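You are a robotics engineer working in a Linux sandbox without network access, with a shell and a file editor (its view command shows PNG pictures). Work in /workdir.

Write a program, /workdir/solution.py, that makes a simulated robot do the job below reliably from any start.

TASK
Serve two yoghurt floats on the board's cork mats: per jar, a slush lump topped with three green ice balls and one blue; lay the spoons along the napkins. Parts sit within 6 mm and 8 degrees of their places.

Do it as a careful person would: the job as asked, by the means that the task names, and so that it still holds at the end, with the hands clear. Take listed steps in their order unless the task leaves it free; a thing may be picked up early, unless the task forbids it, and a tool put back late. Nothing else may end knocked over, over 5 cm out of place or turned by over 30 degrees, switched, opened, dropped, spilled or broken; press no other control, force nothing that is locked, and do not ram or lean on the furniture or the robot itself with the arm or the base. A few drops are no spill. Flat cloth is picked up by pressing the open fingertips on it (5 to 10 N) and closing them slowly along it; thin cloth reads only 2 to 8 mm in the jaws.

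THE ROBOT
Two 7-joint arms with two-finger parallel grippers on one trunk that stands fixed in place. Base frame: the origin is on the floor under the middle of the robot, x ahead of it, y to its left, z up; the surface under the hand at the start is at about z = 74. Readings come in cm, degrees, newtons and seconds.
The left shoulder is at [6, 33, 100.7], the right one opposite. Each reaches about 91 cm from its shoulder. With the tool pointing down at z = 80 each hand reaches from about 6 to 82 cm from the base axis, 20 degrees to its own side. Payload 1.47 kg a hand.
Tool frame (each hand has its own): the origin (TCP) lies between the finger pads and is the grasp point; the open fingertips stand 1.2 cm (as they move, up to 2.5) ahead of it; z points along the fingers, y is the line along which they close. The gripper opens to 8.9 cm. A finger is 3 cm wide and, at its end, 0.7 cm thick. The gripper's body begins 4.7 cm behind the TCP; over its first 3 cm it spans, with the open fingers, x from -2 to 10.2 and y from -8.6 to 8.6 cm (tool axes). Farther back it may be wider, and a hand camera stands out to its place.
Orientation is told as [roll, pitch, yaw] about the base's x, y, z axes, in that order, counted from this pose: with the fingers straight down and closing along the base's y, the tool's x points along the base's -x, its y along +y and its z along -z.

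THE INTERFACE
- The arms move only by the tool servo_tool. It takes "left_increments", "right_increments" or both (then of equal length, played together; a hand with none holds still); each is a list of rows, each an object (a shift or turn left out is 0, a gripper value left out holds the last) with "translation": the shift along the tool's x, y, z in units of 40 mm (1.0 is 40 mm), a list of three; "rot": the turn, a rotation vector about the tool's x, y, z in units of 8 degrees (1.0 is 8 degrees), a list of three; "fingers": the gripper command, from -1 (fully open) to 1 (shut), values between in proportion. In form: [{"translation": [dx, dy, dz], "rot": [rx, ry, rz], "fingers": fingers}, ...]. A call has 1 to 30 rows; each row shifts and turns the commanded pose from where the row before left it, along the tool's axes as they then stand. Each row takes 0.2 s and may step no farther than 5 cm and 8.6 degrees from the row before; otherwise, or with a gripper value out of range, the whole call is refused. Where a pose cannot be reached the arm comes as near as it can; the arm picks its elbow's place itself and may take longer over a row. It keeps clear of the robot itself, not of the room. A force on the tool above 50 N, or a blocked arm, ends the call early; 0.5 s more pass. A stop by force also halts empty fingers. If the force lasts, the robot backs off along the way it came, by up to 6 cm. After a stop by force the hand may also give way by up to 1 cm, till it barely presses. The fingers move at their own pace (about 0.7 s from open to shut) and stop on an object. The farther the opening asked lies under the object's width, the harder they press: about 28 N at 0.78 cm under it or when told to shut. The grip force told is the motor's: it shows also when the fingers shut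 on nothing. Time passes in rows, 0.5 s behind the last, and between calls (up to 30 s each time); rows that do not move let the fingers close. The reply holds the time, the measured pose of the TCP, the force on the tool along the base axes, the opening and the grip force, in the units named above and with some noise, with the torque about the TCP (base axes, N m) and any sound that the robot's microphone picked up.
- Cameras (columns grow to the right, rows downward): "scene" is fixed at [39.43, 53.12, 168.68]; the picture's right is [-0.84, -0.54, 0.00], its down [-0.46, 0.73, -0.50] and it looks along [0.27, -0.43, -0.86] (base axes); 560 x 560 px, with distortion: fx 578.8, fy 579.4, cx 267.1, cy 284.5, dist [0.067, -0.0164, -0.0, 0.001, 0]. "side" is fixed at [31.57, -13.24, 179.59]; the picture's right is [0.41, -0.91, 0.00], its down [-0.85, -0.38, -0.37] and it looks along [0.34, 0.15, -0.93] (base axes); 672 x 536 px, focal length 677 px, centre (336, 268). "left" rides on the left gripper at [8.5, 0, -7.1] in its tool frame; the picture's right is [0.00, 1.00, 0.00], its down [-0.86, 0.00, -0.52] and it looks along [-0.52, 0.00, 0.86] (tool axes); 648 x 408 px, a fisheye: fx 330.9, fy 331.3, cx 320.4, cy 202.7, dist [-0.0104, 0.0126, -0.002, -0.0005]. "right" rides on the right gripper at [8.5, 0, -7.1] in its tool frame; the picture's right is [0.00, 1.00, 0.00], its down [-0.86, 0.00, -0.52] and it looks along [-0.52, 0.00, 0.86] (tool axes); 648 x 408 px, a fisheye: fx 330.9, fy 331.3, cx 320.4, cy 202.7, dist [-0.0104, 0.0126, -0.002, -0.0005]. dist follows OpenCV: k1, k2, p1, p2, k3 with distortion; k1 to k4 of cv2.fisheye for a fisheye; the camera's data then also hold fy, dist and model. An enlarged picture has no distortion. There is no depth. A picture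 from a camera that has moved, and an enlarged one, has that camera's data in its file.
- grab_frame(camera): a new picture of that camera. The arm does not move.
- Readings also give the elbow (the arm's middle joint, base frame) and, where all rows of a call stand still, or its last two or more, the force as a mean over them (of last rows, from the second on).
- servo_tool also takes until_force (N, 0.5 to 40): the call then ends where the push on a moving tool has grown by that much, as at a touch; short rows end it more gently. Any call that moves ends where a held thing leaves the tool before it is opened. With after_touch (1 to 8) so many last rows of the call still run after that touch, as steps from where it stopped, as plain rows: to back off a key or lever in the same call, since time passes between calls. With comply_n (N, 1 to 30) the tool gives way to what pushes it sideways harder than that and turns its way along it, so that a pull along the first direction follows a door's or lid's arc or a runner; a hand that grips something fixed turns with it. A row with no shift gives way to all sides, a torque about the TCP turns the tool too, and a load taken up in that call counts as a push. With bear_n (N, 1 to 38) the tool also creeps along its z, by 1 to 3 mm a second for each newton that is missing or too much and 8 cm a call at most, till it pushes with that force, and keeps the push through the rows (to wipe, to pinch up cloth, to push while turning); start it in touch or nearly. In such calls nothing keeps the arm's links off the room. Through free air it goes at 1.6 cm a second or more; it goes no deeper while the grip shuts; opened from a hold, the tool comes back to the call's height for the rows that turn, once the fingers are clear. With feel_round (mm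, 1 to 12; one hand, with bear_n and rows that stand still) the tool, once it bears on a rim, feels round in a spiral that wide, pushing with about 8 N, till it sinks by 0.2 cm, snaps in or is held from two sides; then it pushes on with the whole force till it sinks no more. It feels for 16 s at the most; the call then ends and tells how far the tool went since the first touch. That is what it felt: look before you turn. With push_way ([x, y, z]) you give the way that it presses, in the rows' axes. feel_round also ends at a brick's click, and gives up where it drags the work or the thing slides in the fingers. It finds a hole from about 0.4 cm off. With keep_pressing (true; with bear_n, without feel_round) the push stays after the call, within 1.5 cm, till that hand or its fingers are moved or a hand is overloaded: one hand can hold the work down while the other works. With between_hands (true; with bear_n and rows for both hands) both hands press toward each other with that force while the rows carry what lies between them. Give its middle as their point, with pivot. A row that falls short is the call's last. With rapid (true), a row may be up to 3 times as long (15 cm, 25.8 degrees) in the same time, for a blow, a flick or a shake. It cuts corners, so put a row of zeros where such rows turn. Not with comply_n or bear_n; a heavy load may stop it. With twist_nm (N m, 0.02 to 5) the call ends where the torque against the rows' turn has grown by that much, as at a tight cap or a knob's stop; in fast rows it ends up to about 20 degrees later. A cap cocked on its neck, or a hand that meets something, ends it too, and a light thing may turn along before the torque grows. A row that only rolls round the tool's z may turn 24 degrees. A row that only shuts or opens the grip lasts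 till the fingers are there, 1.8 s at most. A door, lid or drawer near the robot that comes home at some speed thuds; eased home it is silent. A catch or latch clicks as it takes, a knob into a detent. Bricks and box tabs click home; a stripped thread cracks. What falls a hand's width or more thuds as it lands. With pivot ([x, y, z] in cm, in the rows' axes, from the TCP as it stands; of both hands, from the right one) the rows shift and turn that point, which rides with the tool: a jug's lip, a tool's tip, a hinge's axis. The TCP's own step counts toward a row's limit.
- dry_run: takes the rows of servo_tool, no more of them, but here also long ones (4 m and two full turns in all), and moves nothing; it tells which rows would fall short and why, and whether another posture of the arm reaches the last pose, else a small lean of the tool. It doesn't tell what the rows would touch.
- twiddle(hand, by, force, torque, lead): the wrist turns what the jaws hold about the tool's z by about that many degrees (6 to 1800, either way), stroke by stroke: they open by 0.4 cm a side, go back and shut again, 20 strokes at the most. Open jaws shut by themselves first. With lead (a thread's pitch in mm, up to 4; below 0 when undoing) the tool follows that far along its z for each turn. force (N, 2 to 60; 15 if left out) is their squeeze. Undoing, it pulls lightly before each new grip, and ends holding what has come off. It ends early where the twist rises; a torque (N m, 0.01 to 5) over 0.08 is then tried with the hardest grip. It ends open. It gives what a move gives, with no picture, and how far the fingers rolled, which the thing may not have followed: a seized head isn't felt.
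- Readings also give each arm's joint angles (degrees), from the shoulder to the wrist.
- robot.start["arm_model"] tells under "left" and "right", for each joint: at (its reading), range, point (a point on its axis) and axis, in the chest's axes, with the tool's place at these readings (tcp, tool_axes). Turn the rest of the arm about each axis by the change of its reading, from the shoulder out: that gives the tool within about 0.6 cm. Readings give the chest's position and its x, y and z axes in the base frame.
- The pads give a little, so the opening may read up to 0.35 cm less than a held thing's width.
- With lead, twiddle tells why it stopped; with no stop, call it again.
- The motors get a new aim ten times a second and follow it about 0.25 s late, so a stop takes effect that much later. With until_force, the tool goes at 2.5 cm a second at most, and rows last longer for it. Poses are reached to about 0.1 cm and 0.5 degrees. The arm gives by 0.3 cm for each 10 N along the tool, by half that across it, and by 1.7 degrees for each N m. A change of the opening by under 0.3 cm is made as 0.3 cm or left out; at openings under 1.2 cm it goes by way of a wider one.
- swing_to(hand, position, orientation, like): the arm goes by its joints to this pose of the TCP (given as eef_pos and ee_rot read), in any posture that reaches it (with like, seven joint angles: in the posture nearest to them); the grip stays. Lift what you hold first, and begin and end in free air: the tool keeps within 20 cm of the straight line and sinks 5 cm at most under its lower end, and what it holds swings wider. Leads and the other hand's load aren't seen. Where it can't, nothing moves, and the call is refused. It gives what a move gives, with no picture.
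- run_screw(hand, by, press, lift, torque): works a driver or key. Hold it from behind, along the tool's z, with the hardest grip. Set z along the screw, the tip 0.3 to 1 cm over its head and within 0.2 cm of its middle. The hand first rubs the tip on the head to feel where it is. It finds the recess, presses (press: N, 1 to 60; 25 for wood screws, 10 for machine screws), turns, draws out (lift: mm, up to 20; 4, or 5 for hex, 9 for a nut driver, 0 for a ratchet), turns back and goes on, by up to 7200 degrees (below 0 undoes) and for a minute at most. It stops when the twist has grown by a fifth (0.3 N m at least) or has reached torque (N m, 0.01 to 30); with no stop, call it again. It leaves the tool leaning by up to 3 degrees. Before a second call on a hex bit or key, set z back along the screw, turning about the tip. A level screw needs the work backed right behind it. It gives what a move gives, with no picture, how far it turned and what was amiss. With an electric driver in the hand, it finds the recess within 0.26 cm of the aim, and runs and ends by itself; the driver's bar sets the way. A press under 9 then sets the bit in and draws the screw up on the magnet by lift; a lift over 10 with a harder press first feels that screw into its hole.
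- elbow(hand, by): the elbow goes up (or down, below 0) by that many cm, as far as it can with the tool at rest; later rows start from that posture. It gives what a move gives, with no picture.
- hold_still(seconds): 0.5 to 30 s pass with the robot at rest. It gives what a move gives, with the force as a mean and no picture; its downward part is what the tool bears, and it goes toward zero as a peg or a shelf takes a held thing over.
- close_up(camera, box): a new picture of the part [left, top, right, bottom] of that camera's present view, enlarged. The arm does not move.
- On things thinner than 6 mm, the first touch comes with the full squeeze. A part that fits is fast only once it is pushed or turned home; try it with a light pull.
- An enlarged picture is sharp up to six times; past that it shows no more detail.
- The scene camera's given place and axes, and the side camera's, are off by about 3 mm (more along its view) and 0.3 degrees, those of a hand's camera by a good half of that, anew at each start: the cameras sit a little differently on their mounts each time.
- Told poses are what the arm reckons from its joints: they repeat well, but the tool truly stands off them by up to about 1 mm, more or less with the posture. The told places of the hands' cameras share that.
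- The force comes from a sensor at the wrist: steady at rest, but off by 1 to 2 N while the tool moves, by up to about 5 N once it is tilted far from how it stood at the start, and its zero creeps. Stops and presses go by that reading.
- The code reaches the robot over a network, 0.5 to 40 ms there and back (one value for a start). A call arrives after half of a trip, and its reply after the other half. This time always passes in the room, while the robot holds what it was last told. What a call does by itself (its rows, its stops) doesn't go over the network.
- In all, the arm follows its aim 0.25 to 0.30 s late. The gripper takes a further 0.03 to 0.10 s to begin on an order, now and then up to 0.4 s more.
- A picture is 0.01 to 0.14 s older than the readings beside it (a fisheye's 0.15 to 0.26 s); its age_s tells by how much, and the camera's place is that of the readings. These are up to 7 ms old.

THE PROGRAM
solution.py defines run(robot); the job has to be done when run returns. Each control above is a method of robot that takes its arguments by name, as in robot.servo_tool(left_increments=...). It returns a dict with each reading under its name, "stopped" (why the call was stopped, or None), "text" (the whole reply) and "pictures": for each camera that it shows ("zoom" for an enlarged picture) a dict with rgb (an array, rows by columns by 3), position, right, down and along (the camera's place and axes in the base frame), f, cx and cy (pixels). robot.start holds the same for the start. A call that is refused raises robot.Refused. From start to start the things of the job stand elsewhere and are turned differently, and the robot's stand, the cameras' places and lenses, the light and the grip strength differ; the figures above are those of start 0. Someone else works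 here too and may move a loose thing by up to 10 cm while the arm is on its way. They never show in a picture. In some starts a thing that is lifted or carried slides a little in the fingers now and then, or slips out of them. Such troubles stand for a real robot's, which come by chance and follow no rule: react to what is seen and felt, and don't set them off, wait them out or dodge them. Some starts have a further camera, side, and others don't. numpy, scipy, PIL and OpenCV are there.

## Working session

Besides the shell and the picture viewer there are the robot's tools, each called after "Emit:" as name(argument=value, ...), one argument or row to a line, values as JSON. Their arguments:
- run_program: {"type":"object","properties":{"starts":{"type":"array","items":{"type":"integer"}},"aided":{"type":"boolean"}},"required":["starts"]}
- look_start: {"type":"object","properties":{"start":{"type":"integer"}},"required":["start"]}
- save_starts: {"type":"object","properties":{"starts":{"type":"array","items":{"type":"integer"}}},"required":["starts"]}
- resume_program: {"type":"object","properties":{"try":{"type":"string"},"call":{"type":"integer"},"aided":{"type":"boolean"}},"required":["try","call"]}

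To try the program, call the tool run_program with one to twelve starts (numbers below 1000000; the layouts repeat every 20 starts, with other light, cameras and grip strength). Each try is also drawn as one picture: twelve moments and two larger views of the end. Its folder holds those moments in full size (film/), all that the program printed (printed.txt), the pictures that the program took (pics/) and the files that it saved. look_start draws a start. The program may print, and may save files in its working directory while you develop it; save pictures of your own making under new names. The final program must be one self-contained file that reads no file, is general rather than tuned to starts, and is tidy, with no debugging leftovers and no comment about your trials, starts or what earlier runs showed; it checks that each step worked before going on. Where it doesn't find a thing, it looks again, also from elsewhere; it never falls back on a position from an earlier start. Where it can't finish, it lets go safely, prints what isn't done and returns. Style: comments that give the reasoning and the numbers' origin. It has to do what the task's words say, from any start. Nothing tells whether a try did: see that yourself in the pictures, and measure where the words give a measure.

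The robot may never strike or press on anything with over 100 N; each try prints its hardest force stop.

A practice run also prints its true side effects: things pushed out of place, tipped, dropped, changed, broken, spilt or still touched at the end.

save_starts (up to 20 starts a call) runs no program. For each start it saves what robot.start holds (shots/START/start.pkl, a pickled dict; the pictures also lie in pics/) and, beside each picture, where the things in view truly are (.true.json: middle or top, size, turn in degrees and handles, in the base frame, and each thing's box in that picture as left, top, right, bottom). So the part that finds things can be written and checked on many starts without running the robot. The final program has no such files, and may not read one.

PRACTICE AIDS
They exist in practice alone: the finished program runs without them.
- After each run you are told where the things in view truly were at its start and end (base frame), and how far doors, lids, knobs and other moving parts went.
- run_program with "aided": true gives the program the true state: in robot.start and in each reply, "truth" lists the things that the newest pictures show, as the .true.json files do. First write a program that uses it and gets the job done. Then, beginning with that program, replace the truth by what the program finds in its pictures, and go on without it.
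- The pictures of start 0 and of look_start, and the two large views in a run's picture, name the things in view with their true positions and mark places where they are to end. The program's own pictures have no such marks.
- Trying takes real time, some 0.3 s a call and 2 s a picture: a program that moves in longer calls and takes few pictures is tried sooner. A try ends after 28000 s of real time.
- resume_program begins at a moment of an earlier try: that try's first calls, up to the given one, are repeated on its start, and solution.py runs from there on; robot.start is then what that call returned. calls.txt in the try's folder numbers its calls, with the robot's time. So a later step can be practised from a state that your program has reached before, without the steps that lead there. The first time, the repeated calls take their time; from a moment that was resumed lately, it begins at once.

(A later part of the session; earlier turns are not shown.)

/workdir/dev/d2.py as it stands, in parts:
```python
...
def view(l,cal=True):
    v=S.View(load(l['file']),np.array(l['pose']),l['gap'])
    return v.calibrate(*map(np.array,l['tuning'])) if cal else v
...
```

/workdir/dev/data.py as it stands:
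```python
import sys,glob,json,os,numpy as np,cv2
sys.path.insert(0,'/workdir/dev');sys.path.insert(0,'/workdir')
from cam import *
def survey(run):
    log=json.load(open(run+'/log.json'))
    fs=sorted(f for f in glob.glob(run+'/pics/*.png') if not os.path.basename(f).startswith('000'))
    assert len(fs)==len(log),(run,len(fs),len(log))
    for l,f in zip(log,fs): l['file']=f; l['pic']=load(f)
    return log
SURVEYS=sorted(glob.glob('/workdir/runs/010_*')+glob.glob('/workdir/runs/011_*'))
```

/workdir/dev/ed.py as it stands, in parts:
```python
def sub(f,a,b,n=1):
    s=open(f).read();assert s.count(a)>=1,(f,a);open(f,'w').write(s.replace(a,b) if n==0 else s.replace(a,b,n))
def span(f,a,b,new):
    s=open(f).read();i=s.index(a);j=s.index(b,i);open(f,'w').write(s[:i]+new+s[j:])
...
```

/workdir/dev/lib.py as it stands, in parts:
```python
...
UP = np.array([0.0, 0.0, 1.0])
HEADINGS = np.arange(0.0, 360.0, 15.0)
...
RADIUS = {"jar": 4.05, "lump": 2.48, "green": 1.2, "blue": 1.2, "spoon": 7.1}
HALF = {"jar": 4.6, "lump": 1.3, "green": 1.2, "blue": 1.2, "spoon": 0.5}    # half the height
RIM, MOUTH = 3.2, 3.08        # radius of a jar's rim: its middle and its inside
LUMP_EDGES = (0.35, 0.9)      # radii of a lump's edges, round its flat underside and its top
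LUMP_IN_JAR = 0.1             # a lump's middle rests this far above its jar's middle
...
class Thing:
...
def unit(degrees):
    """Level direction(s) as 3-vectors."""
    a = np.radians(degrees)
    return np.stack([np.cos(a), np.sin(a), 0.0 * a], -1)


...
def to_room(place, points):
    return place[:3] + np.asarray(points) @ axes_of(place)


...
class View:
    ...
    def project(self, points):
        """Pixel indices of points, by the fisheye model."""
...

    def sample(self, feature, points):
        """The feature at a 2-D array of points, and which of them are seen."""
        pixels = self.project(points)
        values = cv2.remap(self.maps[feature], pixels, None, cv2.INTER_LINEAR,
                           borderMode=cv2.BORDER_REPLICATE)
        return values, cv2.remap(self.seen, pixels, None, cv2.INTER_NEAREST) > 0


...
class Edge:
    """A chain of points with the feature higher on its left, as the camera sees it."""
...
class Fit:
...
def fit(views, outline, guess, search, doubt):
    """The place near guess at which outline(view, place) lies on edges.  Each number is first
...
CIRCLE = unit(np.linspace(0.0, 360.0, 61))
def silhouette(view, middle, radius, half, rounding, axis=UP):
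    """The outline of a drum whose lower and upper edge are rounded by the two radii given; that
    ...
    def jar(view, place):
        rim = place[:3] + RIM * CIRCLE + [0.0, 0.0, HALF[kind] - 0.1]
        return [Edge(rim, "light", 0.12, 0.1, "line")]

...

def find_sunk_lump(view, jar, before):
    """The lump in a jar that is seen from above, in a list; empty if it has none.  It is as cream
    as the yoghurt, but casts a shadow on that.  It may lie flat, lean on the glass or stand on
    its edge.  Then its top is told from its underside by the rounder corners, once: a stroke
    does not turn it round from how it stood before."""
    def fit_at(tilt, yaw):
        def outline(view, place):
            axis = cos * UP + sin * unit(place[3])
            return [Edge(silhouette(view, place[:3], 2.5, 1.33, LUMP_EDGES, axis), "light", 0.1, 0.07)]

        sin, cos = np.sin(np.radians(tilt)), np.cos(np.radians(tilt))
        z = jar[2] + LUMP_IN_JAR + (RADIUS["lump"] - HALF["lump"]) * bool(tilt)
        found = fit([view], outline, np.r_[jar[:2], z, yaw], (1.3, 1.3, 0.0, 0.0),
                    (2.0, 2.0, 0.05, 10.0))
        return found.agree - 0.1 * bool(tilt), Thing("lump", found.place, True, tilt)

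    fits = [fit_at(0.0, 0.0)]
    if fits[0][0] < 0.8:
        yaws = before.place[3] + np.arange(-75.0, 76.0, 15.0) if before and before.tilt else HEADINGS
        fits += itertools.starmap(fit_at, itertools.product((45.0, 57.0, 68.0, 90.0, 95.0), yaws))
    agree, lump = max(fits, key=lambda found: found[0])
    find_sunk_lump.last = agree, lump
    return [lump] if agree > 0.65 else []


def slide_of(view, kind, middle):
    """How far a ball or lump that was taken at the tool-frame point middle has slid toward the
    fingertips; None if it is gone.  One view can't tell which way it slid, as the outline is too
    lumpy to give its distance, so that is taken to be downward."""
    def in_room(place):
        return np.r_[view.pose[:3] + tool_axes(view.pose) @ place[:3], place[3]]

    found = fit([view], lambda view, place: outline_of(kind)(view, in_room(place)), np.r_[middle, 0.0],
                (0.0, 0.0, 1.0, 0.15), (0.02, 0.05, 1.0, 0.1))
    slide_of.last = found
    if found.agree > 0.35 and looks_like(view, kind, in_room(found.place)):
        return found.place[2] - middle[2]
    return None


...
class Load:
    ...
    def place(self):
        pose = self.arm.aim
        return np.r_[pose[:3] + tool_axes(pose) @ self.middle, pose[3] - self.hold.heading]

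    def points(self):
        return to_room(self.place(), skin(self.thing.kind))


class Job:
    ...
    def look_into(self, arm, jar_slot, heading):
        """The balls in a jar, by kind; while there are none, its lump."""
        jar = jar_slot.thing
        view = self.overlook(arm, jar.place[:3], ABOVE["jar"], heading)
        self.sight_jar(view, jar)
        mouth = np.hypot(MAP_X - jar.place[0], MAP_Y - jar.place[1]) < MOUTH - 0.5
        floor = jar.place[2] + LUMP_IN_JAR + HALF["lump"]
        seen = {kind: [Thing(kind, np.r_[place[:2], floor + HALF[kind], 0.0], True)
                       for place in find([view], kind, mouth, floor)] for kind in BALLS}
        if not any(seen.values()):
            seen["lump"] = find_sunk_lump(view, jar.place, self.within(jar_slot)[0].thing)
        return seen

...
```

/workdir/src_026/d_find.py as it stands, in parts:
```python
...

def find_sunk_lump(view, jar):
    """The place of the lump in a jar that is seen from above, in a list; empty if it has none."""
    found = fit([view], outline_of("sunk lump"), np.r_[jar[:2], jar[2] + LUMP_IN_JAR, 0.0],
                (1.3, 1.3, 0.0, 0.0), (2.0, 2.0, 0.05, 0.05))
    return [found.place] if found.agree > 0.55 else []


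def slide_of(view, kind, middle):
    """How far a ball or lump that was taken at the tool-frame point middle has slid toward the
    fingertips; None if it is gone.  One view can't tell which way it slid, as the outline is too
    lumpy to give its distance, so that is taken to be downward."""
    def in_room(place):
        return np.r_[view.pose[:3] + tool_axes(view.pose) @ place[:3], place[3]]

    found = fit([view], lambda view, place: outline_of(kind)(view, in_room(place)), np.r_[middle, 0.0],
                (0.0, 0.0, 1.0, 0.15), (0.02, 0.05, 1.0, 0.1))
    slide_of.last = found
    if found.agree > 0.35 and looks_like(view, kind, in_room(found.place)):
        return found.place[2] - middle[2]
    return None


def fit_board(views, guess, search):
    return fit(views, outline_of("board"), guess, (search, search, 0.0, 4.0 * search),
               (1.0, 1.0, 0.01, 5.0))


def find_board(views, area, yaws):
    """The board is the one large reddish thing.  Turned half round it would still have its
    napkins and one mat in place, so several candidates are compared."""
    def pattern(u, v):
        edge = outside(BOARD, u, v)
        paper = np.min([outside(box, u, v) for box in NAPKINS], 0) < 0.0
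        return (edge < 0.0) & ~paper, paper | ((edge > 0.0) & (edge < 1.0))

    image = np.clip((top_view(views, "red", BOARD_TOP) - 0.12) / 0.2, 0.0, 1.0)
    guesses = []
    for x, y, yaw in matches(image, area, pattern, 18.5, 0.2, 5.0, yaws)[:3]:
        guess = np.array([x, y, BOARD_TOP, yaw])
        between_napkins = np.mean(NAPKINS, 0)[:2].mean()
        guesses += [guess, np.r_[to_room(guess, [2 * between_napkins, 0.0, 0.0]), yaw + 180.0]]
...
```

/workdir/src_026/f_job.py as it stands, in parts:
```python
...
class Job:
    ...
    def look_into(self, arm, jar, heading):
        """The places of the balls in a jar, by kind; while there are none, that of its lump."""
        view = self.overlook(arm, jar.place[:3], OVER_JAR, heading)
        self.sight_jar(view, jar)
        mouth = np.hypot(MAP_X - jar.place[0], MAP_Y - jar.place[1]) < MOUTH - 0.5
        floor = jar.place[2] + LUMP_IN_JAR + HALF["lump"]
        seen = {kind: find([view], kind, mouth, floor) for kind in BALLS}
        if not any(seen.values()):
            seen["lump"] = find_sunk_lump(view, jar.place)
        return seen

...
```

```bash
cd /workdir && sed -n 38,150p src/e_plan.py; cat dev/wrap.py dev/ed.py dev/l10.py dev/x_right.py dev/x_pry.py build.sh
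```

```text
    family: tuple             # a thing taken by one hold can be put down by any of its family


def holds(kind):
    """The holds for a kind of thing.  Tilting adds reach, about 4 cm for each 10 degrees."""
    end = tip(np.mean(JAWS[kind].holding))
    found = []

    def add(on_thing, in_tool, headings, tilt, roll, cost, family):
        axes = tool_axes([0.0, 0.0, 0.0, headings[0], tilt, roll])
        middle = np.array(in_tool) - np.array(on_thing) @ axes
        found.extend(Hold(middle, heading, tilt, roll, cost, family) for heading in headings)

    for tilt in np.arange(-24.0, 49.0, 8.0) if kind == "spoon" else np.arange(0.0, 41.0, 8.0):
        sin, cos = np.sin(np.radians(tilt)), np.cos(np.radians(tilt))
        cost = (tilt / 24.0) ** 2
        if kind == "jar":
            # As near the belly as the rim allows: there is room for 5.55 cm behind the tips.
            below_rim = min(5.1, (5.55 - 3.33 * sin) / cos)
            add((0, 0, HALF[kind] - below_rim), (0, 0, end), HEADINGS, tilt, 0.0, 2 * cost, tilt)
        elif kind == "lump":
            # By its upper half, so that it hangs well into the jar's mouth before it is let go.
            add((0, 0, 0.5 * PAD * sin - 0.1), (0, 0, end), HEADINGS, tilt, 0.0, 2 * cost, tilt)
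        elif kind in BALLS:
            # The pads' lowest corners go 0.95 below its middle, or less if it lies in a hollow.
            for low, extra in ((0.95, 0.0), (0.55, 1.5)):
                depth = min(0.8, (low - PAD * (1.0 - sin) * sin) / cos)
                if depth > 0.3:
                    add((0, 0, 0), (-PAD * sin, 0, end - depth), HEADINGS, tilt, 0.0,
                        cost + extra, None)
        else:
            # By the handle, the pads' lowest corners 0.2 above its underside.  Beside a jar the
            # gripper is too wide, so it has to stand or lean toward one end of the spoon.
            for v, heading, roll in itertools.product(GRIPS, (90.0, 270.0), np.arange(-10.0, 11.0, 5.0)):
                add((0, v, PAD * abs(sin) - 0.3 + 0.01 * abs(roll)), (0, 0, end), [heading], tilt,
                    roll, 0.5 * cost + 0.15 * abs(roll) + 0.3 * abs(v - MID_HANDLE),
                    (v, heading, tilt, roll))
    return found


class Room:
    """What is known to stand on the table."""

    def __init__(self):
        self.things = []
        self.board = self.rest = self.card = None
        self.area = None          # the map's cells in which things can lie
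        self.clutter = np.full(MAP_X.shape, 99.0)         # each cell's distance from other things
        self.blur = 0.0           # of the poses' scores, so that what failed is tried otherwise
        self.chance = np.random.default_rng(0)

    def loose(self, kind):
        return [thing for thing in self.things if thing.kind == kind and not thing.served]

    def map_clutter(self, bare):
        """Whatever is neither bare table nor known is the dish or the mould."""
        taken = ~bare & self.area & (over_box(self.board, BOARD, level(TABLE)) > 1.5)
        if self.rest is not None:
            taken &= over_box(self.rest, REST, level(TABLE)) > 1.0
        for thing in self.things:
            # Seen from the side, a thing also hides some of the table beside it.
            distance = thing.beside(level(TABLE)) - {"jar": 3.5, "lump": 1.5}.get(thing.kind, 1.0)
            if thing.kind == "jar" or taken[(distance > 0.0) & (distance < 0.8)].mean() < 0.5:
                taken &= distance > 0.0
        taken = ndimage.binary_opening(ndimage.binary_closing(taken, iterations=4), np.ones((6, 6)))
        taken = ndimage.binary_closing(taken, iterations=9)       # across a spoon that lies on it
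        self.clutter = CELL * (ndimage.distance_transform_edt(~taken) - 1.0)

    def ground(self, points):
        """The height of the table under the point(s), or of the flat thing that stands there."""
        z = np.where(self.clutter[cells(points)] < 0.0, LOW_TOP, TABLE)
        tops = [(self.board, BOARD, BOARD_TOP), (self.rest, REST, REST_TOP)]
        for place, box, top in tops + [(self.rest, fork, SADDLE) for fork in FORKS]:
            if place is not None:
                z = np.where(over_box(place, box, points) < 0.0, top, z)
        return z

    def resting(self, kind, place):
        """The place with the height that a thing has when it lies there."""
        floor = self.ground(place[:3])
        if kind == "spoon":       # it bridges the highest ground before and behind its grip
            vs = np.arange(HANDLE[2], BOWL[3], 0.3)
            z, behind = self.ground(to_room(place, np.outer(vs, [0.0, 1.0, 0.0]))), vs < MID_HANDLE
            share = (MID_HANDLE - vs[behind, None]) / (vs[~behind] - vs[behind, None])
            floor = ((1.0 - share) * z[behind, None] + share * z[~behind]).max()
        elif floor == BOARD_TOP:
            from_mat = min(apart(to_own(self.board, place[:3]), (u, 0.0)) for u in MATS)
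            floor = floor - MAT_DEPTH * (from_mat < MAT_RADIUS - (1.15 if kind in BALLS else 2.65))
        elif floor == LOW_TOP:    # on the dish's floor or in one of the mould's hollows
            floor = TABLE + 0.45 * (kind != "jar")
        return np.r_[place[:2], floor + HALF[kind], place[3]]

    def clearance(self, points, skip=()):
        """The distance of each point from all but the things to skip, among them TABLE.
        Heights are known better than outlines, so room above a flat thing counts five times."""
        def over(top):
            return 5.0 * (points[..., 2] - top)

        room = over(-np.inf if TABLE in skip else TABLE)
        room = np.minimum(room, corner(self.clutter[cells(points)], over(LOW_TOP)))
        if self.board is not None:
            room = np.minimum(room, corner(over_box(self.board, BOARD, points), over(BOARD_TOP)))
        low, high = points.reshape(-1, 3).min(0) - 12.0, points.reshape(-1, 3).max(0) + 12.0

        def near(place):
            return (low < place[:3]).all() and (place[:3] < high).all()

        if self.rest is not None and near(self.rest):
            u, v, _ = np.moveaxis(to_own(self.rest, points), -1, 0)
            forks = np.min([outside(fork, u, v) for fork in FORKS], 0)
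            room = np.minimum(room, corner(outside(REST, u, v), over(REST_TOP)))
            room = np.minimum(room, corner(forks, over(FORK_TOP)))
        if self.card is not None:


# dev wrapper
import json, time, traceback
np.set_printoptions(precision=2, suppress=True, linewidth=200)
LOG = []
NOTES = open('notes.txt', 'w')
_init = Trouble.__init__
def _noted(self, *a):
    _init(self, *a)
    if not isinstance(self, OutOfReach): print('TROUBLE', *a, file=NOTES)
Trouble.__init__ = _noted
class DevJob(Job):
    def photo(self, arm):
        arm.settle()
        d = self.robot.grab_frame(camera=arm.hand)
        import inspect
        fr = [f.function for f in inspect.stack()[1:5]]
        LOG.append(dict(hand=arm.hand, pose=arm.aim.tolist(), gap=arm.gap, truth=d.get('truth'), by=fr, t=d.get('time_s'),
                        tuning=[np.array(a).tolist() for a in self.tuning[arm]] if arm in self.tuning else None,
                        load=self.load and [self.load.thing.kind, self.load.middle.tolist(), self.load.hold.heading],
                        board=None if self.room.board is None else self.room.board.tolist(),
                        slots=[None if s.thing is None else s.thing.place.tolist() for s in self.slots]))
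        return View(d["pictures"][arm.hand], arm.aim, arm.gap)
    def note(self, *what):
        print(f"[{len(LOG)} t{self.link.reading['time_s']:.0f}]", *[round(float(w), 2) if isinstance(w, (float, np.floating)) else tuple(map(float, w)) if isinstance(w, tuple) and np.ndim(w[0]) == 0 else w for w in what], file=NOTES, flush=True)
    def survey(self):
        super().survey()
        self.note("survey", self.room.board, [sum(t.kind == k for t in self.room.things) for k in KINDS])
    def take(self, plan):
        super().take(plan)
        self.note("took", plan.thing.place, self.load.middle, plan.arm.gap, plan.arm.read("grip_force"))
    def release(self):
        a = self.load.arm
        self.note("release", a.aim, a.gap, a.read("grip_force"), np.array(a.read("contact_force")))
        super().release()
    def clear_hands(self):
        self.note("clear", *[a.gap for a in self.arms], self.link.reading.get("text", "")[:0])
        super().clear_hands()
_servo = Link.play
def servo(self, rows, gap=None, **o):
    try: st = _servo(self, rows, gap, **o)
    except OutOfReach:
        print("   short:", *[f'{a.hand} {w[-1].round()} {a.aim.round()} {np.round(a.read("joint angles"))} {a.slack(w[-1]):.1f}' for a, w in rows.items()], [v[-70:] for k, v in self.reading.items() if "out of reach" in k], file=NOTES)
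        raise
    snd = [l for l in self.reading["text"].splitlines() if "sound" in l.lower() or "heard" in l.lower()]
    if (st and "until_force" not in o) or snd: print("   servo:", st, snd, self.reading["time_s"], file=NOTES)
    return st
Link.play = servo
_swing = Arm.swing_home
def swing(self):
    print("   swing", self.hand, self.aim, self.read("joint angles"), file=NOTES); _swing(self)
Arm.swing_home = swing
def run(robot):
    try:
        DevJob(robot).run()
    except Exception:
        traceback.print_exc(file=NOTES); print('CRASH', traceback.format_exc()[-300:])
    json.dump(LOG, open('log.json', 'w'))
def sub(f,a,b,n=1):
    s=open(f).read();assert s.count(a)>=1,(f,a);open(f,'w').write(s.replace(a,b) if n==0 else s.replace(a,b,n))
def span(f,a,b,new):
    s=open(f).read();i=s.index(a);j=s.index(b,i);open(f,'w').write(s[:i]+new+s[j:])
A,B,C,D,E_,F=['/workdir/src/'+n+'.py' for n in ('a_head','b_arm','c_view','d_find','e_plan','f_job')]
W='/workdir/dev/wrap.py'
from d2 import *
import pickle
from multiprocessing import Pool
def cases():
    D=pickle.load(open('/tmp/edge.pkl','rb'));D=[d for d in D if d[0][:3] not in('028','029')]
    for run in sorted(glob.glob('/workdir/runs/037_*')+glob.glob('/workdir/runs/04[46]_*')):
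        log=getlog(run);n=0
        for i,l in enumerate(log):
            if 'look_into' not in l['by']: continue
            eye=np.array(l['pose'][:3])+S.tool_axes(l['pose'])@S.CAMERA
            js=[t for t in l['truth'] if 'jar' in t['name']];j=np.array(min(js,key=lambda t:S.apart(t['centre'],eye))['centre'])
            ts=[t for t in l['truth'] if 'lump' in t['name'] and S.apart(t['centre'],j)<2.5]
            if any('ball' in t['name'] and S.apart(t['centre'],j)<3 for t in l['truth']) or not ts: continue
            t=ts[0];off=np.array(t['centre'])-j
            if 80<t['tilt']<100: continue
            if t['tilt']==0 and np.hypot(*off[:2])<.9: continue
            v=view(l);rim=S.fit([v],S.outline_of('jar'),np.r_[j,0],(1,1,0,0),(2,2,.02,.04)).place
            D.append((os.path.basename(run),i+1,S.direction(off,np.zeros(2)),t['tilt'],np.r_[rim[:2],j[2],0],off,l))
    return D
def one(a):
    run,k,top,tilt,jar,off,l=a;v=view(l)
    S.find_sunk_lump(v,jar);ag,L=S.find_sunk_lump.last
    p=L.place.copy();fl=abs(S.wrap(p[3]-top))>90
    return '%s %s T%d | %.2f T%d dyaw%4.0f e%.2f top%3.0f und%3.0f'%(run[:3]+run[9:],k,tilt,ag,L.tilt,S.wrap(p[3]-top),np.hypot(*(p[:2]-jar[:2]-off[:2])),min(999,1e3*S.roughness(v,p,180*fl)),min(999,1e3*S.roughness(v,p,180*(1-fl))))
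if __name__=='__main__':
    R=Pool(2).map(one,cases())
    for i in range(0,len(R),3): print(' ## '.join(R[i:i+3]))

def run(robot):
    j = DevJob(robot); j.strokes = 12
    try:
        j.clear_hands(); j.survey(); j.review()
    except Exception:
        traceback.print_exc(file=NOTES); print('CRASH', traceback.format_exc()[-300:])
    json.dump(LOG, open('log.json', 'w'))

def run(robot):
    link = Link(robot); arms = [Arm(link, h) for h in HANDS]
    arm = min(arms, key=lambda a: abs(a.aim[1]))
    def truth(cams):
        for cam in cams:
            tr = robot.grab_frame(camera=cam)["truth"]
            P = [(J, L) for J in tr for L in tr if J['name']=='glass jar' and L['name']=='slush lump' and apart(J['centre'], L['centre']) < 2.5 and (J0 is None or apart(J['centre'], J0) < 3)]
            if P:
                J, L = max(P, key=lambda p: p[1]['tilt'])
                return np.array(J['centre']), np.array(L['centre']), L['tilt'], J['tilt']
        return None
    J0 = None
    J0, L, t, _ = truth([arm.hand])
    d = unit(UNDER)
    b = arm.bearing(J0)
    side = min((1, -1), key=lambda s: abs(wrap(UNDER + 90 * s - b)))     # tool y = side * d
    h = b + wrap(UNDER + 90 * side - b)
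    edge = np.array([0.0, -side * OPEN / 2, tip(OPEN)])
    s = (L - J0) * [1, 1, 0] - ((L - J0) @ d) * d
    def at(x, z, roll):
        p = pose_with(J0 + x * d + z * UP + (s if x > -1 else 0 * s), edge, h, 0.0, roll * side)
        return p
    print('c %.2f s %.2f t%d' % ((L - J0) @ d, np.linalg.norm(s), t), 'y.d', (tool_axes(at(0, 0, 0))[:, 1] @ d * side).round(1), 'z.d', (tool_axes(at(0, 0, 10))[:, 2] @ d).round(2))
    def peek():
        F = np.array(arm.read("contact_force")) - F0; p = carried(arm.aim[None], edge[None])[0, 0] - J0
        T = truth(['scene', arm.hand])
        return 'x%.1f z%.1f H%.1f N%.1f ' % (p @ d, p[2], F @ d, F[2]) + ('?' if T is None else 'c%.1f h%.1f T%d j%.1f/%d' % ((T[1] - T[0]) @ d, T[1][2] - J0[2], T[2], (T[0] - J0) @ d, T[3]))
    x, z, roll = PATH[0]
    arm.move(raised(at(x, 6, roll), 92), at(x, 5.5, roll), gap=OPEN); arm.trim(at(x, 5.5, roll)); F0 = np.array(arm.read("contact_force"))
    out = []
    for x, z, roll in PATH:
        arm.feel(at(x, z, roll), 4.0, 0.1); out.append(peek())
    print(*out, sep=' | ')
#!/bin/sh
# build.sh -> final file; build.sh dev -> with logging wrapper.  lib.py is always the plain library
cd /workdir; cat src/[a-z]_*.py > dev/lib.py; cp dev/lib.py solution.py
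[ "$1" = dev ] && cat dev/wrap.py >> solution.py
python3 -c "import ast;ast.parse(open('solution.py').read())"
```

```bash
cd /workdir && ls -t dev | head -20; cat dev/l9.py; echo ------; cat dev/l8.py; echo -----; cat dev/d2.py; cat dev/t_right.py; ls /tmp/edge.pkl
```

```text
l10.py
lib.py
l9.py
l8.py
l7.py
l6.py
x_pry.py
l5.py
l4.py
x_drop3.py
l3.py
l2.py
l1.py
p3.py
s1.py
x_sp2.py
f1.py
b2.py
b1.py
p2.py
from d2 import *
import pickle,itertools
from scipy import ndimage
D=pickle.load(open('/tmp/edge.pkl','rb'));R=pickle.load(open('/tmp/edge2.pkl','rb'))
V=[view(a[-1]) for a in D]
def rough(v,jar,place,sv,su,lo,hi,vm,mode):
    us,vs=np.arange(lo,hi,0.01),np.arange(-vm,vm+.01,0.1)
    P=S.to_room(place,np.stack(np.broadcast_arrays(us,vs[:,None],0.5),-1))
    g=-ndimage.gaussian_filter(np.log(v.sample('light',P)[0]+.05),(sv,su),order=(0,1),mode='nearest')
    at=P+(v.eye-P)*(jar[2]+4.6-P[...,2:])/(v.eye[2]-P[...,2:])
    ok=S.distances(at,jar)<S.MOUTH-0.25
    k=(g*ok).argmax(1);use=ok[np.arange(len(k)),np.minimum(k+4,len(us)-1)]&(k>0)
    if use.sum()<6: return 0.
    u=us[k];e=u[use]-np.polyval(np.polyfit(vs[use],u[use],2),vs[use])
    return [e.std(),np.abs(e).mean(),np.median(abs(e))][mode]
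for par in itertools.product((1.,1.5),(3.,5.),(1.05,),(1.7,1.85),(1.6,1.9),(0,1,2)):
    q=[]
    for a,r,v in zip(D,R,V):
        p=r[1].copy()
        if abs(S.wrap(p[3]-a[2]))>90:p[3]+=180
        q.append((rough(v,a[4],p,*par)+1e-4)/(rough(v,a[4],p+[0,0,0,180],*par)+1e-4))
    q=np.array(q);print(par,np.sort(q)[:5],q.argsort()[:3],np.median(q).round(1))
------
from d2 import *
import pickle
from scipy import ndimage
D=pickle.load(open('/tmp/edge.pkl','rb'));R=pickle.load(open('/tmp/edge2.pkl','rb'))
def edge(v,place,feat='light',sv=1.0,su=1.5,pen=0.05):
    us,vs=np.arange(0.9,1.9,0.02),np.arange(-1.8,1.81,0.1)
    P=S.to_room(place,np.stack(np.broadcast_arrays(us,vs[:,None],0.5),-1))
    g=-ndimage.gaussian_filter(np.log(v.sample(feat,P)[0]+.05),(sv,su),order=(0,1),mode='nearest')
    g=np.abs(g) if ABS else g
    g=g/np.median(g.max(1))
    # best path
    n=len(us);C=pen*(np.arange(n)[:,None]-np.arange(n))**2;acc=g[0];back=[]
    for row in g[1:]:
        T=acc[None]-C;back.append(T.argmax(1));acc=T.max(1)+row
    k=[acc.argmax()]
    for b in back[::-1]: k.append(b[k[-1]])
    u=us[k[::-1]]
    return vs,u
ABS=False
tiles=[];last=None
for a,r in zip(D,R):
    run,k,top,tilt,jar,off,l=a;v=view(l);p=r[1].copy()
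    if abs(S.wrap(p[3]-top))>90:p[3]+=180
    res=[]
    g=np.linspace(-2,2,140);w=np.linspace(2.8,-2.8,196);P=S.to_room(p,np.stack(np.broadcast_arrays(g,w[:,None],0.5),-1))
    im=cv2.remap(np.asarray(v.picture['rgb'])[...,::-1].copy(),v.project(P),None,cv2.INTER_CUBIC)
    for e in (0,180):
        vs,u=edge(v,p+[0,0,0,e],pen=.02);q=np.polyfit(vs,u,2);res.append(((u-np.polyval(q,vs)).std(),-q[0]))
        s=1 if e==0 else -1
        for x,y in zip(u*s,vs*s): im[int((2.8-y)*35),int((x+2)*35)]=(0,0,255)
    cv2.putText(im,'%.0f %.0f'%(res[1][0]*1e3,res[0][0]*1e3),(3,12),0,.45,(255,0,0) if res[0][0]>res[1][0] else (0,0,255),1)
    cv2.putText(im,'%.0f %.0f'%(res[1][1]*1e3,res[0][1]*1e3),(3,192),0,.45,(255,0,0) if res[0][1]>res[1][1] else (0,0,255),1)
    tiles.append(im)
tiles=tiles[:55]
cv2.imwrite('/tmp/a.png',np.vstack([np.hstack(tiles[i:i+11]) for i in range(0,55,11)]))
-----
from data import *
import lib as S,time
from mont import mont
np.set_printoptions(precision=2,suppress=True,linewidth=220)
NAME={'glass jar':'jar','slush lump':'lump','green ice ball':'green','blue ice ball':'blue','float spoon':'spoon','serving board':'board'}
def getlog(run):
    run=run if run.startswith('/') else '/workdir/runs/'+run
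    log=json.load(open(run+'/log.json'))
    fs=sorted(f for f in glob.glob(run+'/pics/*.png') if not os.path.basename(f).startswith('000'))
    fs.sort(key=lambda f:int(os.path.basename(f).split('_')[0]))
    if len(fs)==len(log)+1: fs=fs[1:]
    assert len(fs)==len(log),(run,len(fs),len(log))
    tun={}
    for l,f in zip(log,fs):
        l['file']=f
        if l['tuning']: tun[l['hand']]=l['tuning']
    for l in log: l['tuning']=tun.get(l['hand'])
    return log
def view(l,cal=True):
    v=S.View(load(l['file']),np.array(l['pose']),l['gap'])
    return v.calibrate(*map(np.array,l['tuning'])) if cal else v
def sweep(log,i=0):
    out=[]
    for h in S.HANDS:
        vs=[view(l,False) for l in log[i:i+8] if l['hand']==h]
        f=S.fit(vs,S.finger_outline,[0,0,0],[.5,.5,.5],[.3,.3,.3]);c=S.table_cast(vs)
        out+=[v.calibrate(f.place,c) for v in vs]
    return out
def truths(l,kind): return [np.r_[t['centre'],t['yaw']] for t in l['truth'] or [] if NAME.get(t['name'])==kind]
def crop(v,p,r,size=300):
    c=v.project(np.array(p[:3],float));k=r*v.picture['f']/np.linalg.norm(v.eye-p[:3]);s=size/(2*k)
    M=np.array([[s,0,size/2-s*c[0]],[0,s,size/2-s*c[1]]])
    im=cv2.warpAffine(np.asarray(v.picture['rgb'])[...,::-1].copy(),M,(size,size),flags=cv2.INTER_CUBIC)
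    def draw(edges,col=(0,0,255)):
        for e in edges:
            for q in v.project(e.points)[::2]: cv2.circle(im,tuple(np.rint(M@np.r_[q,1]).astype(int)),1,col,-1)
    return im,draw
import json,sys,glob,re
for run in sorted(glob.glob(f'/workdir/runs/{sys.argv[1]}_*')):
    L=json.load(open(run+'/log.json'));last=None
    for line in open(run+'/notes.txt'):
        if re.search('stock|stroke|topple|TROUBLE|Error',line):
            m=re.match(r'\[(\d+)',line);ex=''
            if 'stock' in line:
                l=L[int(m[1])-1]
                ex=[(t['centre'],t['tilt']) for t in l['truth'] if t['name']=='slush lump' and abs(t['centre'][1]-l['pose'][1])<9]
            print(line.strip()[:170].replace('np.float64',''),ex)
/tmp/edge.pkl
```

```bash
cd /workdir && cp -r src src_049 && python3 - <<'EOF'
import sys;sys.path.insert(0,'dev')
from ed import *
sub(C,'''    def sample(self, feature, points):''','''    def narrow(self, ring):
        """Mark all as unseen that does not show through a ring of points."""
        within = np.zeros_like(self.seen)
        self.seen &= cv2.fillConvexPoly(within, np.rint(self.project(ring)).astype(np.int32), 1)

    def sample(self, feature, points):''')
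span(D,'def find_sunk_lump','def slide_of','''def find_sunk_lump(view, jar):
    """The lump in a jar that is seen from above, in a list; empty if it has none.  It is as cream
    as the yoghurt, but casts a shadow on that.  It may lie flat, lean on the glass or stand on
    its edge."""
    def fit_at(tilt, yaw):
        def outline(view, place):
            axis = cos * UP + sin * unit(place[3])
            return [Edge(silhouette(view, place[:3], 2.5, 1.33, LUMP_EDGES, axis), "light", 0.1, 0.07)]

        sin, cos = np.sin(np.radians(tilt)), np.cos(np.radians(tilt))
        z = jar[2] + LUMP_IN_JAR + (RADIUS["lump"] - HALF["lump"]) * bool(tilt)
        found = fit([view], outline, np.r_[jar[:2], z, yaw], (1.3, 1.3, 0.0, 0.0),
                    (2.0, 2.0, 0.05, 10.0))
        return found.agree - 0.1 * bool(tilt), Thing("lump", found.place, True, tilt)

    view.narrow(jar[:3] + (MOUTH - 0.25) * CIRCLE + HALF["jar"] * UP)
    fits = [fit_at(0.0, 0.0)]
    if fits[0][0] < 0.8:
        fits += itertools.starmap(fit_at, itertools.product((35.0, 45.0, 57.0, 68.0, 90.0), HEADINGS))
    agree, lump = max(fits, key=lambda found: found[0])
    find_sunk_lump.last = agree, lump
    return [lump] if agree > 0.65 else []


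def roughness(view, lump, turn):
    """How ragged the outline of a lump on its edge is, on the side that is turned so far from its
    yaw.  Along its flat underside that reads about 0.005, along its heaped top over 0.012."""
    us, vs = np.arange(1.05, 1.85, 0.01), np.arange(-1.6, 1.61, 0.1)
    grid = np.stack(np.broadcast_arrays(us, vs[:, None], 0.5), -1)
    light, seen = view.sample("light", to_room(lump + [0.0, 0.0, 0.0, turn], grid))
    rise = ndimage.gaussian_filter(np.log(light + 0.05), (1.5, 3.0), order=(0, 1), mode="nearest")
    edge = (rise * seen).argmin(1)
    shown = seen[np.arange(len(vs)), np.minimum(edge + 4, len(us) - 1)] & (edge > 0)
    if shown.sum() < 12:
        return np.inf
    vs, us = vs[shown], us[edge[shown]]
    return np.std(us - np.polyval(np.polyfit(vs, us, 2), vs))


''')
sub(F,'find_sunk_lump(view, jar.place, self.within(jar_slot)[0].thing)','find_sunk_lump(view, jar.place)')
EOF
./build.sh dev && cd dev && time python3 l10.py
```

```text
037106 27 T96 | 0.87 T90 dyaw  -0 e0.08 top 27 und  5 ## 037106 28 T96 | 0.90 T90 dyaw  -0 e0.13 top 31 und  5 ## 037169 22 T96 | 0.82 T90 dyaw 180 e0.03 top 21 und  3
037169 23 T96 | 0.78 T90 dyaw-176 e0.07 top 21 und  5 ## 037169 24 T96 | 0.90 T90 dyaw   3 e0.10 top 24 und  4 ## 037169 33 T90 | 0.88 T90 dyaw   0 e0.14 top 13 und  5
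037169 34 T84 | 0.85 T90 dyaw   5 e0.10 top 16 und  6 ## 037169 35 T84 | 0.85 T90 dyaw   9 e0.11 top 14 und  4 ## 037169 36 T84 | 0.80 T90 dyaw-163 e0.12 top 14 und 41
044169 27 T84 | 0.46 T90 dyaw 175 e0.78 top 28 und 39 ## 044169 28 T84 | 0.60 T90 dyaw 173 e0.02 top 12 und  7 ## 044169 29 T84 | 0.87 T90 dyaw  -0 e0.05 top 16 und  4
044169 30 T84 | 0.88 T90 dyaw  -1 e0.01 top 14 und  4 ## 044169 31 T84 | 0.90 T90 dyaw  -2 e0.08 top 14 und  4 ## 044169 32 T84 | 0.87 T90 dyaw 178 e0.14 top 16 und  6
044169 33 T84 | 0.88 T90 dyaw  -2 e0.02 top 16 und  5 ## 044526 33 T90 | 0.83 T90 dyaw-179 e0.15 top 24 und  4 ## 044526 34 T90 | 0.82 T90 dyaw   0 e0.09 top 22 und  6
044526 35 T90 | 0.83 T90 dyaw-178 e0.08 top 22 und  5 ## 044526 36 T90 | 0.85 T90 dyaw  -2 e0.10 top 25 und  4 ## 044526 37 T90 | 0.90 T90 dyaw  -3 e0.09 top 21 und  4
044526 38 T90 | 0.87 T90 dyaw  -3 e0.06 top 24 und  5 ## 044526 39 T90 | 0.88 T90 dyaw 174 e0.01 top 23 und  6 ## 044526 40 T90 | 0.90 T90 dyaw 177 e0.03 top 22 und  5
044526 41 T90 | 0.85 T90 dyaw 177 e0.05 top 23 und  4 ## 044526 42 T90 | 0.88 T90 dyaw 173 e0.10 top 16 und  6 ## 044526 43 T90 | 0.90 T90 dyaw 173 e0.09 top 19 und  6
044526 44 T90 | 0.88 T90 dyaw 173 e0.10 top 21 und  4 ## 044526 45 T90 | 0.90 T90 dyaw 173 e0.03 top 19 und  4 ## 044526 46 T90 | 0.78 T90 dyaw 174 e0.10 top 20 und  5
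044526 47 T90 | 0.88 T90 dyaw  -7 e0.04 top 18 und  6 ## 044568 27 T84 | 0.80 T90 dyaw   0 e0.08 top 14 und  4 ## 044568 28 T84 | 0.90 T90 dyaw-179 e0.19 top 15 und  6
044484 27 T96 | 0.83 T90 dyaw  -0 e0.17 top 39 und  7 ## 044484 28 T96 | 0.90 T90 dyaw   1 e0.25 top 21 und  4 ## 044484 29 T96 | 0.90 T90 dyaw   3 e0.21 top 23 und  3
044484 30 T96 | 0.87 T90 dyaw   5 e0.25 top 27 und  4 ## 044484 31 T96 | 0.88 T90 dyaw   6 e0.16 top 41 und  3 ## 044484 32 T96 | 0.87 T90 dyaw  10 e0.12 top 20 und  4
044484 33 T96 | 0.90 T90 dyaw   7 e0.15 top 18 und  4 ## 044484 34 T96 | 0.83 T90 dyaw  12 e0.15 top 52 und  3 ## 044484 35 T96 | 0.90 T90 dyaw   6 e0.17 top 23 und  5
044484 36 T96 | 0.90 T90 dyaw   5 e0.20 top 23 und  5 ## 044484 37 T96 | 0.90 T90 dyaw   1 e0.13 top 23 und  3 ## 044484 38 T96 | 0.88 T90 dyaw   1 e0.24 top 21 und  3
044611 36 T90 | 0.82 T90 dyaw 179 e0.03 top 11 und  4 ## 046910 22 T96 | 0.87 T90 dyaw   0 e0.08 top  7 und  4 ## 046910 23 T96 | 0.90 T90 dyaw  -1 e0.20 top 11 und  4
046937 27 T96 | 0.90 T90 dyaw  -0 e0.22 top 14 und  4 ## 046937 28 T96 | 0.75 T90 dyaw 177 e0.22 top 21 und  5 ## 035169 12 T94 | 0.90 T90 dyaw  -0 e0.11 top 24 und  4
035169 13 T96 | 0.90 T90 dyaw  -0 e0.22 top 27 und  5 ## 035169 14 T96 | 0.90 T90 dyaw   1 e0.22 top 27 und  6 ## 035169 15 T96 | 0.88 T90 dyaw   5 e0.21 top 28 und  5
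035169 16 T96 | 0.87 T90 dyaw   8 e0.10 top 30 und  3 ## 035169 17 T96 | 0.80 T90 dyaw  17 e0.11 top 30 und  5 ## 037106 29 T55 | 0.86 T57 dyaw -14 e0.11 top219 und204
037169 25 T54 | 0.90 T57 dyaw  21 e0.06 top165 und147 ## 037169 26 T54 | 0.90 T57 dyaw  17 e0.08 top153 und230 ## 037169 27 T53 | 0.90 T57 dyaw  12 e0.12 top153 und214
037169 28 T50 | 0.90 T35 dyaw   4 e0.16 top166 und249 ## 037169 37 T56 | 0.88 T57 dyaw -33 e0.06 top214 und142 ## 037169 38 T54 | 0.90 T57 dyaw -32 e0.11 top214 und126
037169 39 T53 | 0.90 T57 dyaw -27 e0.07 top173 und127 ## 037169 40 T52 | 0.90 T57 dyaw -30 e0.08 top249 und132 ## 037169 41 T52 | 0.88 T57 dyaw -26 e0.09 top207 und121
037190 22 T0 | 1.00 T0 dyaw 131 e0.05 top195 und245 ## 037190 27 T0 | 1.00 T0 dyaw -53 e0.04 top200 und184 ## 037274 22 T0 | 1.00 T0 dyaw 169 e0.09 top246 und221
037295 22 T46 | 0.86 T45 dyaw 124 e0.36 top179 und195 ## 037295 23 T37 | 0.90 T35 dyaw 136 e0.27 top230 und115 ## 037295 24 T0 | 1.00 T0 dyaw  41 e0.05 top242 und194
037379 98 T0 | 1.00 T0 dyaw 119 e0.07 top249 und159 ## 037379 103 T0 | 1.00 T0 dyaw-112 e0.05 top154 und259 ## 037400 22 T0 | 1.00 T0 dyaw -66 e0.02 top278 und117
037421 22 T66 | 0.88 T68 dyaw   4 e0.10 top 19 und197 ## 037421 23 T66 | 0.84 T68 dyaw   3 e0.12 top 17 und260 ## 037421 24 T54 | 0.88 T45 dyaw   7 e0.18 top214 und264
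037421 25 T54 | 0.85 T45 dyaw   8 e0.18 top219 und221 ## 037421 26 T54 | 0.88 T45 dyaw   5 e0.17 top223 und240 ## 037421 27 T53 | 0.85 T57 dyaw   7 e0.09 top207 und 86
037421 28 T52 | 0.88 T57 dyaw   2 e0.09 top166 und 51 ## 037421 29 T48 | 0.88 T57 dyaw  -3 e0.12 top174 und 81 ## 044169 34 T67 | 0.75 T68 dyaw 177 e0.19 top133 und 60
044169 35 T66 | 0.77 T68 dyaw 178 e0.26 top181 und157 ## 044169 36 T64 | 0.86 T68 dyaw   2 e0.17 top 12 und130 ## 044169 37 T64 | 0.90 T68 dyaw  -3 e0.11 top 12 und125
044169 38 T64 | 0.88 T68 dyaw  -3 e0.12 top 13 und128 ## 044169 39 T64 | 0.88 T68 dyaw   2 e0.15 top 13 und121 ## 044169 40 T63 | 0.88 T68 dyaw   1 e0.17 top 13 und134
044169 42 T55 | 0.72 T57 dyaw  23 e0.20 top214 und249 ## 044169 43 T51 | 0.90 T57 dyaw  22 e0.16 top201 und252 ## 044463 22 T0 | 0.87 T0 dyaw 101 e0.06 top 53 und137
044484 39 T180 | 0.97 T0 dyaw  79 e0.10 top258 und219 ## 044484 40 T180 | 0.98 T0 dyaw -45 e0.13 top257 und201 ## 044526 48 T54 | 0.80 T45 dyaw   2 e0.12 top230 und186
044526 49 T54 | 0.86 T57 dyaw -12 e0.09 top156 und149 ## 044526 50 T51 | 0.80 T45 dyaw  -4 e0.06 top 99 und192 ## 044526 51 T40 | 0.84 T35 dyaw 131 e0.27 top174 und193
044526 57 T0 | 1.00 T0 dyaw 169 e0.13 top217 und235 ## 044611 37 T123 | 0.88 T57 dyaw  11 e0.12 top209 und185 ## 044611 38 T180 | 0.95 T0 dyaw  45 e0.02 top181 und171
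044611 42 T0 | 1.00 T0 dyaw -90 e0.10 top193 und117 ## 044632 27 T0 | 1.00 T0 dyaw 112 e0.06 top156 und189 ## 046700 22 T0 | 1.00 T0 dyaw -84 e0.08 top208 und109
046742 22 T0 | 1.00 T0 dyaw-131 e0.03 top181 und256 ## 046826 26 T53 | 0.85 T57 dyaw -39 e0.08 top171 und191 ## 046868 27 T0 | 1.00 T0 dyaw  45 e0.09 top187 und215
046889 26 T63 | 0.88 T68 dyaw  -8 e0.11 top 15 und148 ## 046889 27 T63 | 0.90 T68 dyaw  -6 e0.14 top 11 und110 ## 046889 28 T63 | 0.90 T68 dyaw  -4 e0.13 top 14 und 79
046889 29 T63 | 0.90 T68 dyaw  -4 e0.13 top 16 und109 ## 046889 30 T63 | 0.90 T68 dyaw  -3 e0.13 top 12 und105 ## 046889 31 T63 | 0.90 T68 dyaw  -5 e0.22 top 11 und125
046889 32 T63 | 0.90 T68 dyaw  -6 e0.22 top 11 und112 ## 046889 33 T63 | 0.90 T68 dyaw  -4 e0.14 top 14 und130 ## 046889 34 T63 | 0.90 T68 dyaw  -2 e0.15 top 11 und122
046889 35 T63 | 0.90 T68 dyaw  -3 e0.14 top 13 und128 ## 046889 36 T63 | 0.90 T68 dyaw  -3 e0.16 top 14 und129 ## 046889 37 T63 | 0.90 T68 dyaw  -2 e0.13 top 12 und120
046889 38 T56 | 0.85 T57 dyaw  12 e0.08 top183 und291 ## 046910 24 T180 | 0.97 T0 dyaw  63 e0.07 top155 und231 ## 046910 25 T180 | 0.98 T0 dyaw  90 e0.07 top110 und223
046937 29 T180 | 0.98 T0 dyaw -56 e0.01 top208 und276 ## 046937 30 T180 | 0.93 T0 dyaw   0 e0.09 top194 und252 ## 046937 61 T180 | 0.97 T0 dyaw   0 e0.09 top204 und248
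real	0m43.373s
user	1m19.213s
sys	0m0.645s
```

```bash
cd /workdir && sed -i 's/    d = unit(UNDER)/    global UNDER\n    if UNDER is None: UNDER = direction(J0, L)\n    d = unit(UNDER)/' dev/x_pry.py && ./build.sh && cat dev/x_pry.py >> solution.py && cat >> solution.py <<'EOF'
UNDER=None
PATH=[(-0.6,3.0,0),(0.3,3.0,0),(0.6,3.2,0),(0.85,3.35,0),(1.1,3.3,0),(1.4,3.1,0),(1.6,2.7,0),(1.7,2.2,0)]
EOF
grep -n "grab_frame" runs/046_start889/calls.txt | sed -n 24,28p; tail -3 runs/046_start889/calls.txt
```

```text
142:142 193.7 s grab_frame
150:150 207.2 s grab_frame
162:162 223.2 s grab_frame
174:174 245.7 s grab_frame
186:186 266.7 s grab_frame
928 1378.5 s servo_tool
929 1379.7 s servo_tool
930 1383.2 s servo_tool
```

Emit:
resume_program(
  try="046_start889",
  call=162,
  aided=true,
)

```text
start 889: the program ran to its end; ended at 245 s after 21 calls; force stops 0; side effects: none; picture: runs/050_start889/film.png
truly, at the start (base frame, cm): serving board middle [61.5, -1.6, 74.9], turned -97.0 degrees; glass jar middle [82.7, 17.2, 78.6], turned 86.0 degrees; slush lump middle [56.2, 30.4, 75.7], turned -125.0 degrees; float spoon middle [71.4, -26.4, 76.1], turned -87.0 degrees; green ice ball middle [39.4, -9.7, 75.2], turned -155.0 degrees; green ice ball middle [50.0, -44.8, 75.2], turned -50.0 degrees; green ice ball middle [31.0, -21.4, 75.2], turned 159.0 degrees; blue ice ball middle [49.7, 7.0, 75.2], turned -97.0 degrees; glass jar middle [84.1, 31.7, 78.6], turned 138.0 degrees; slush lump middle [51.7, 23.9, 75.7], turned -125.0 degrees; float spoon middle [71.6, -31.6, 76.1], turned -87.0 degrees; green ice ball middle [44.7, -18.5, 75.2], turned -91.0 degrees; green ice ball middle [76.0, -19.0, 75.2], turned 168.0 degrees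; green ice ball middle [59.7, -43.2, 75.2], turned -35.0 degrees; blue ice ball middle [45.7, -34.8, 75.2], turned -89.0 degrees; ice ball mould middle [55.5, -29.0, 74.4], turned -90.0 degrees
truly, at the end (base frame, cm): serving board middle [61.5, -1.6, 74.9], turned -97.0 degrees; glass jar middle [61.0, -6.5, 79.8], turned 71.0 degrees; slush lump middle [62.8, 9.2, 79.9], turned -144.0 degrees; float spoon middle [71.4, -26.4, 76.1], turned -87.0 degrees; green ice ball middle [39.4, -9.7, 75.2], turned -155.0 degrees; green ice ball middle [50.0, -44.8, 75.2], turned -50.0 degrees; green ice ball middle [31.0, -21.4, 75.2], turned 159.0 degrees; blue ice ball middle [49.7, 7.0, 75.2], turned -97.0 degrees; glass jar middle [62.8, 9.4, 79.8], turned 107.0 degrees; slush lump middle [61.6, -5.7, 79.9], turned -151.0 degrees; float spoon middle [71.6, -31.6, 76.1], turned -87.0 degrees; green ice ball middle [44.7, -18.5, 75.2], turned -91.0 degrees; green ice ball middle [76.0, -19.0, 75.2], turned 168.0 degrees; green ice ball middle [59.7, -43.2, 75.2], turned -35.0 degrees; blue ice ball middle [45.7, -34.8, 75.2], turned -89.0 degrees; spoon rest middle [69.1, -29.1, 75.1], turned -87.0 degrees
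c 0.95 s 0.00 t63 y.d 1.0 z.d -0.17
x-0.6 z3.0 H0.2 N0.2 c0.9 h1.2 T63 j0.0/0 | x0.3 z3.0 H0.4 N0.1 c0.9 h1.2 T63 j0.0/0 | x0.6 z3.2 H0.2 N0.2 c1.0 h1.2 T62 j0.0/0 | x0.9 z3.3 H-0.1 N0.2 c1.1 h1.2 T59 j0.0/0 | x1.1 z3.3 H-0.2 N0.1 c1.0 h1.2 T51 j0.0/0 | x1.4 z3.1 H0.3 N0.1 c0.9 h0.1 T0 j0.0/0 | x1.6 z2.7 H0.6 N0.0 c0.9 h0.1 T0 j0.0/0 | x1.7 z2.2 H0.3 N0.2 c0.9 h0.1 T0 j0.0/0
```

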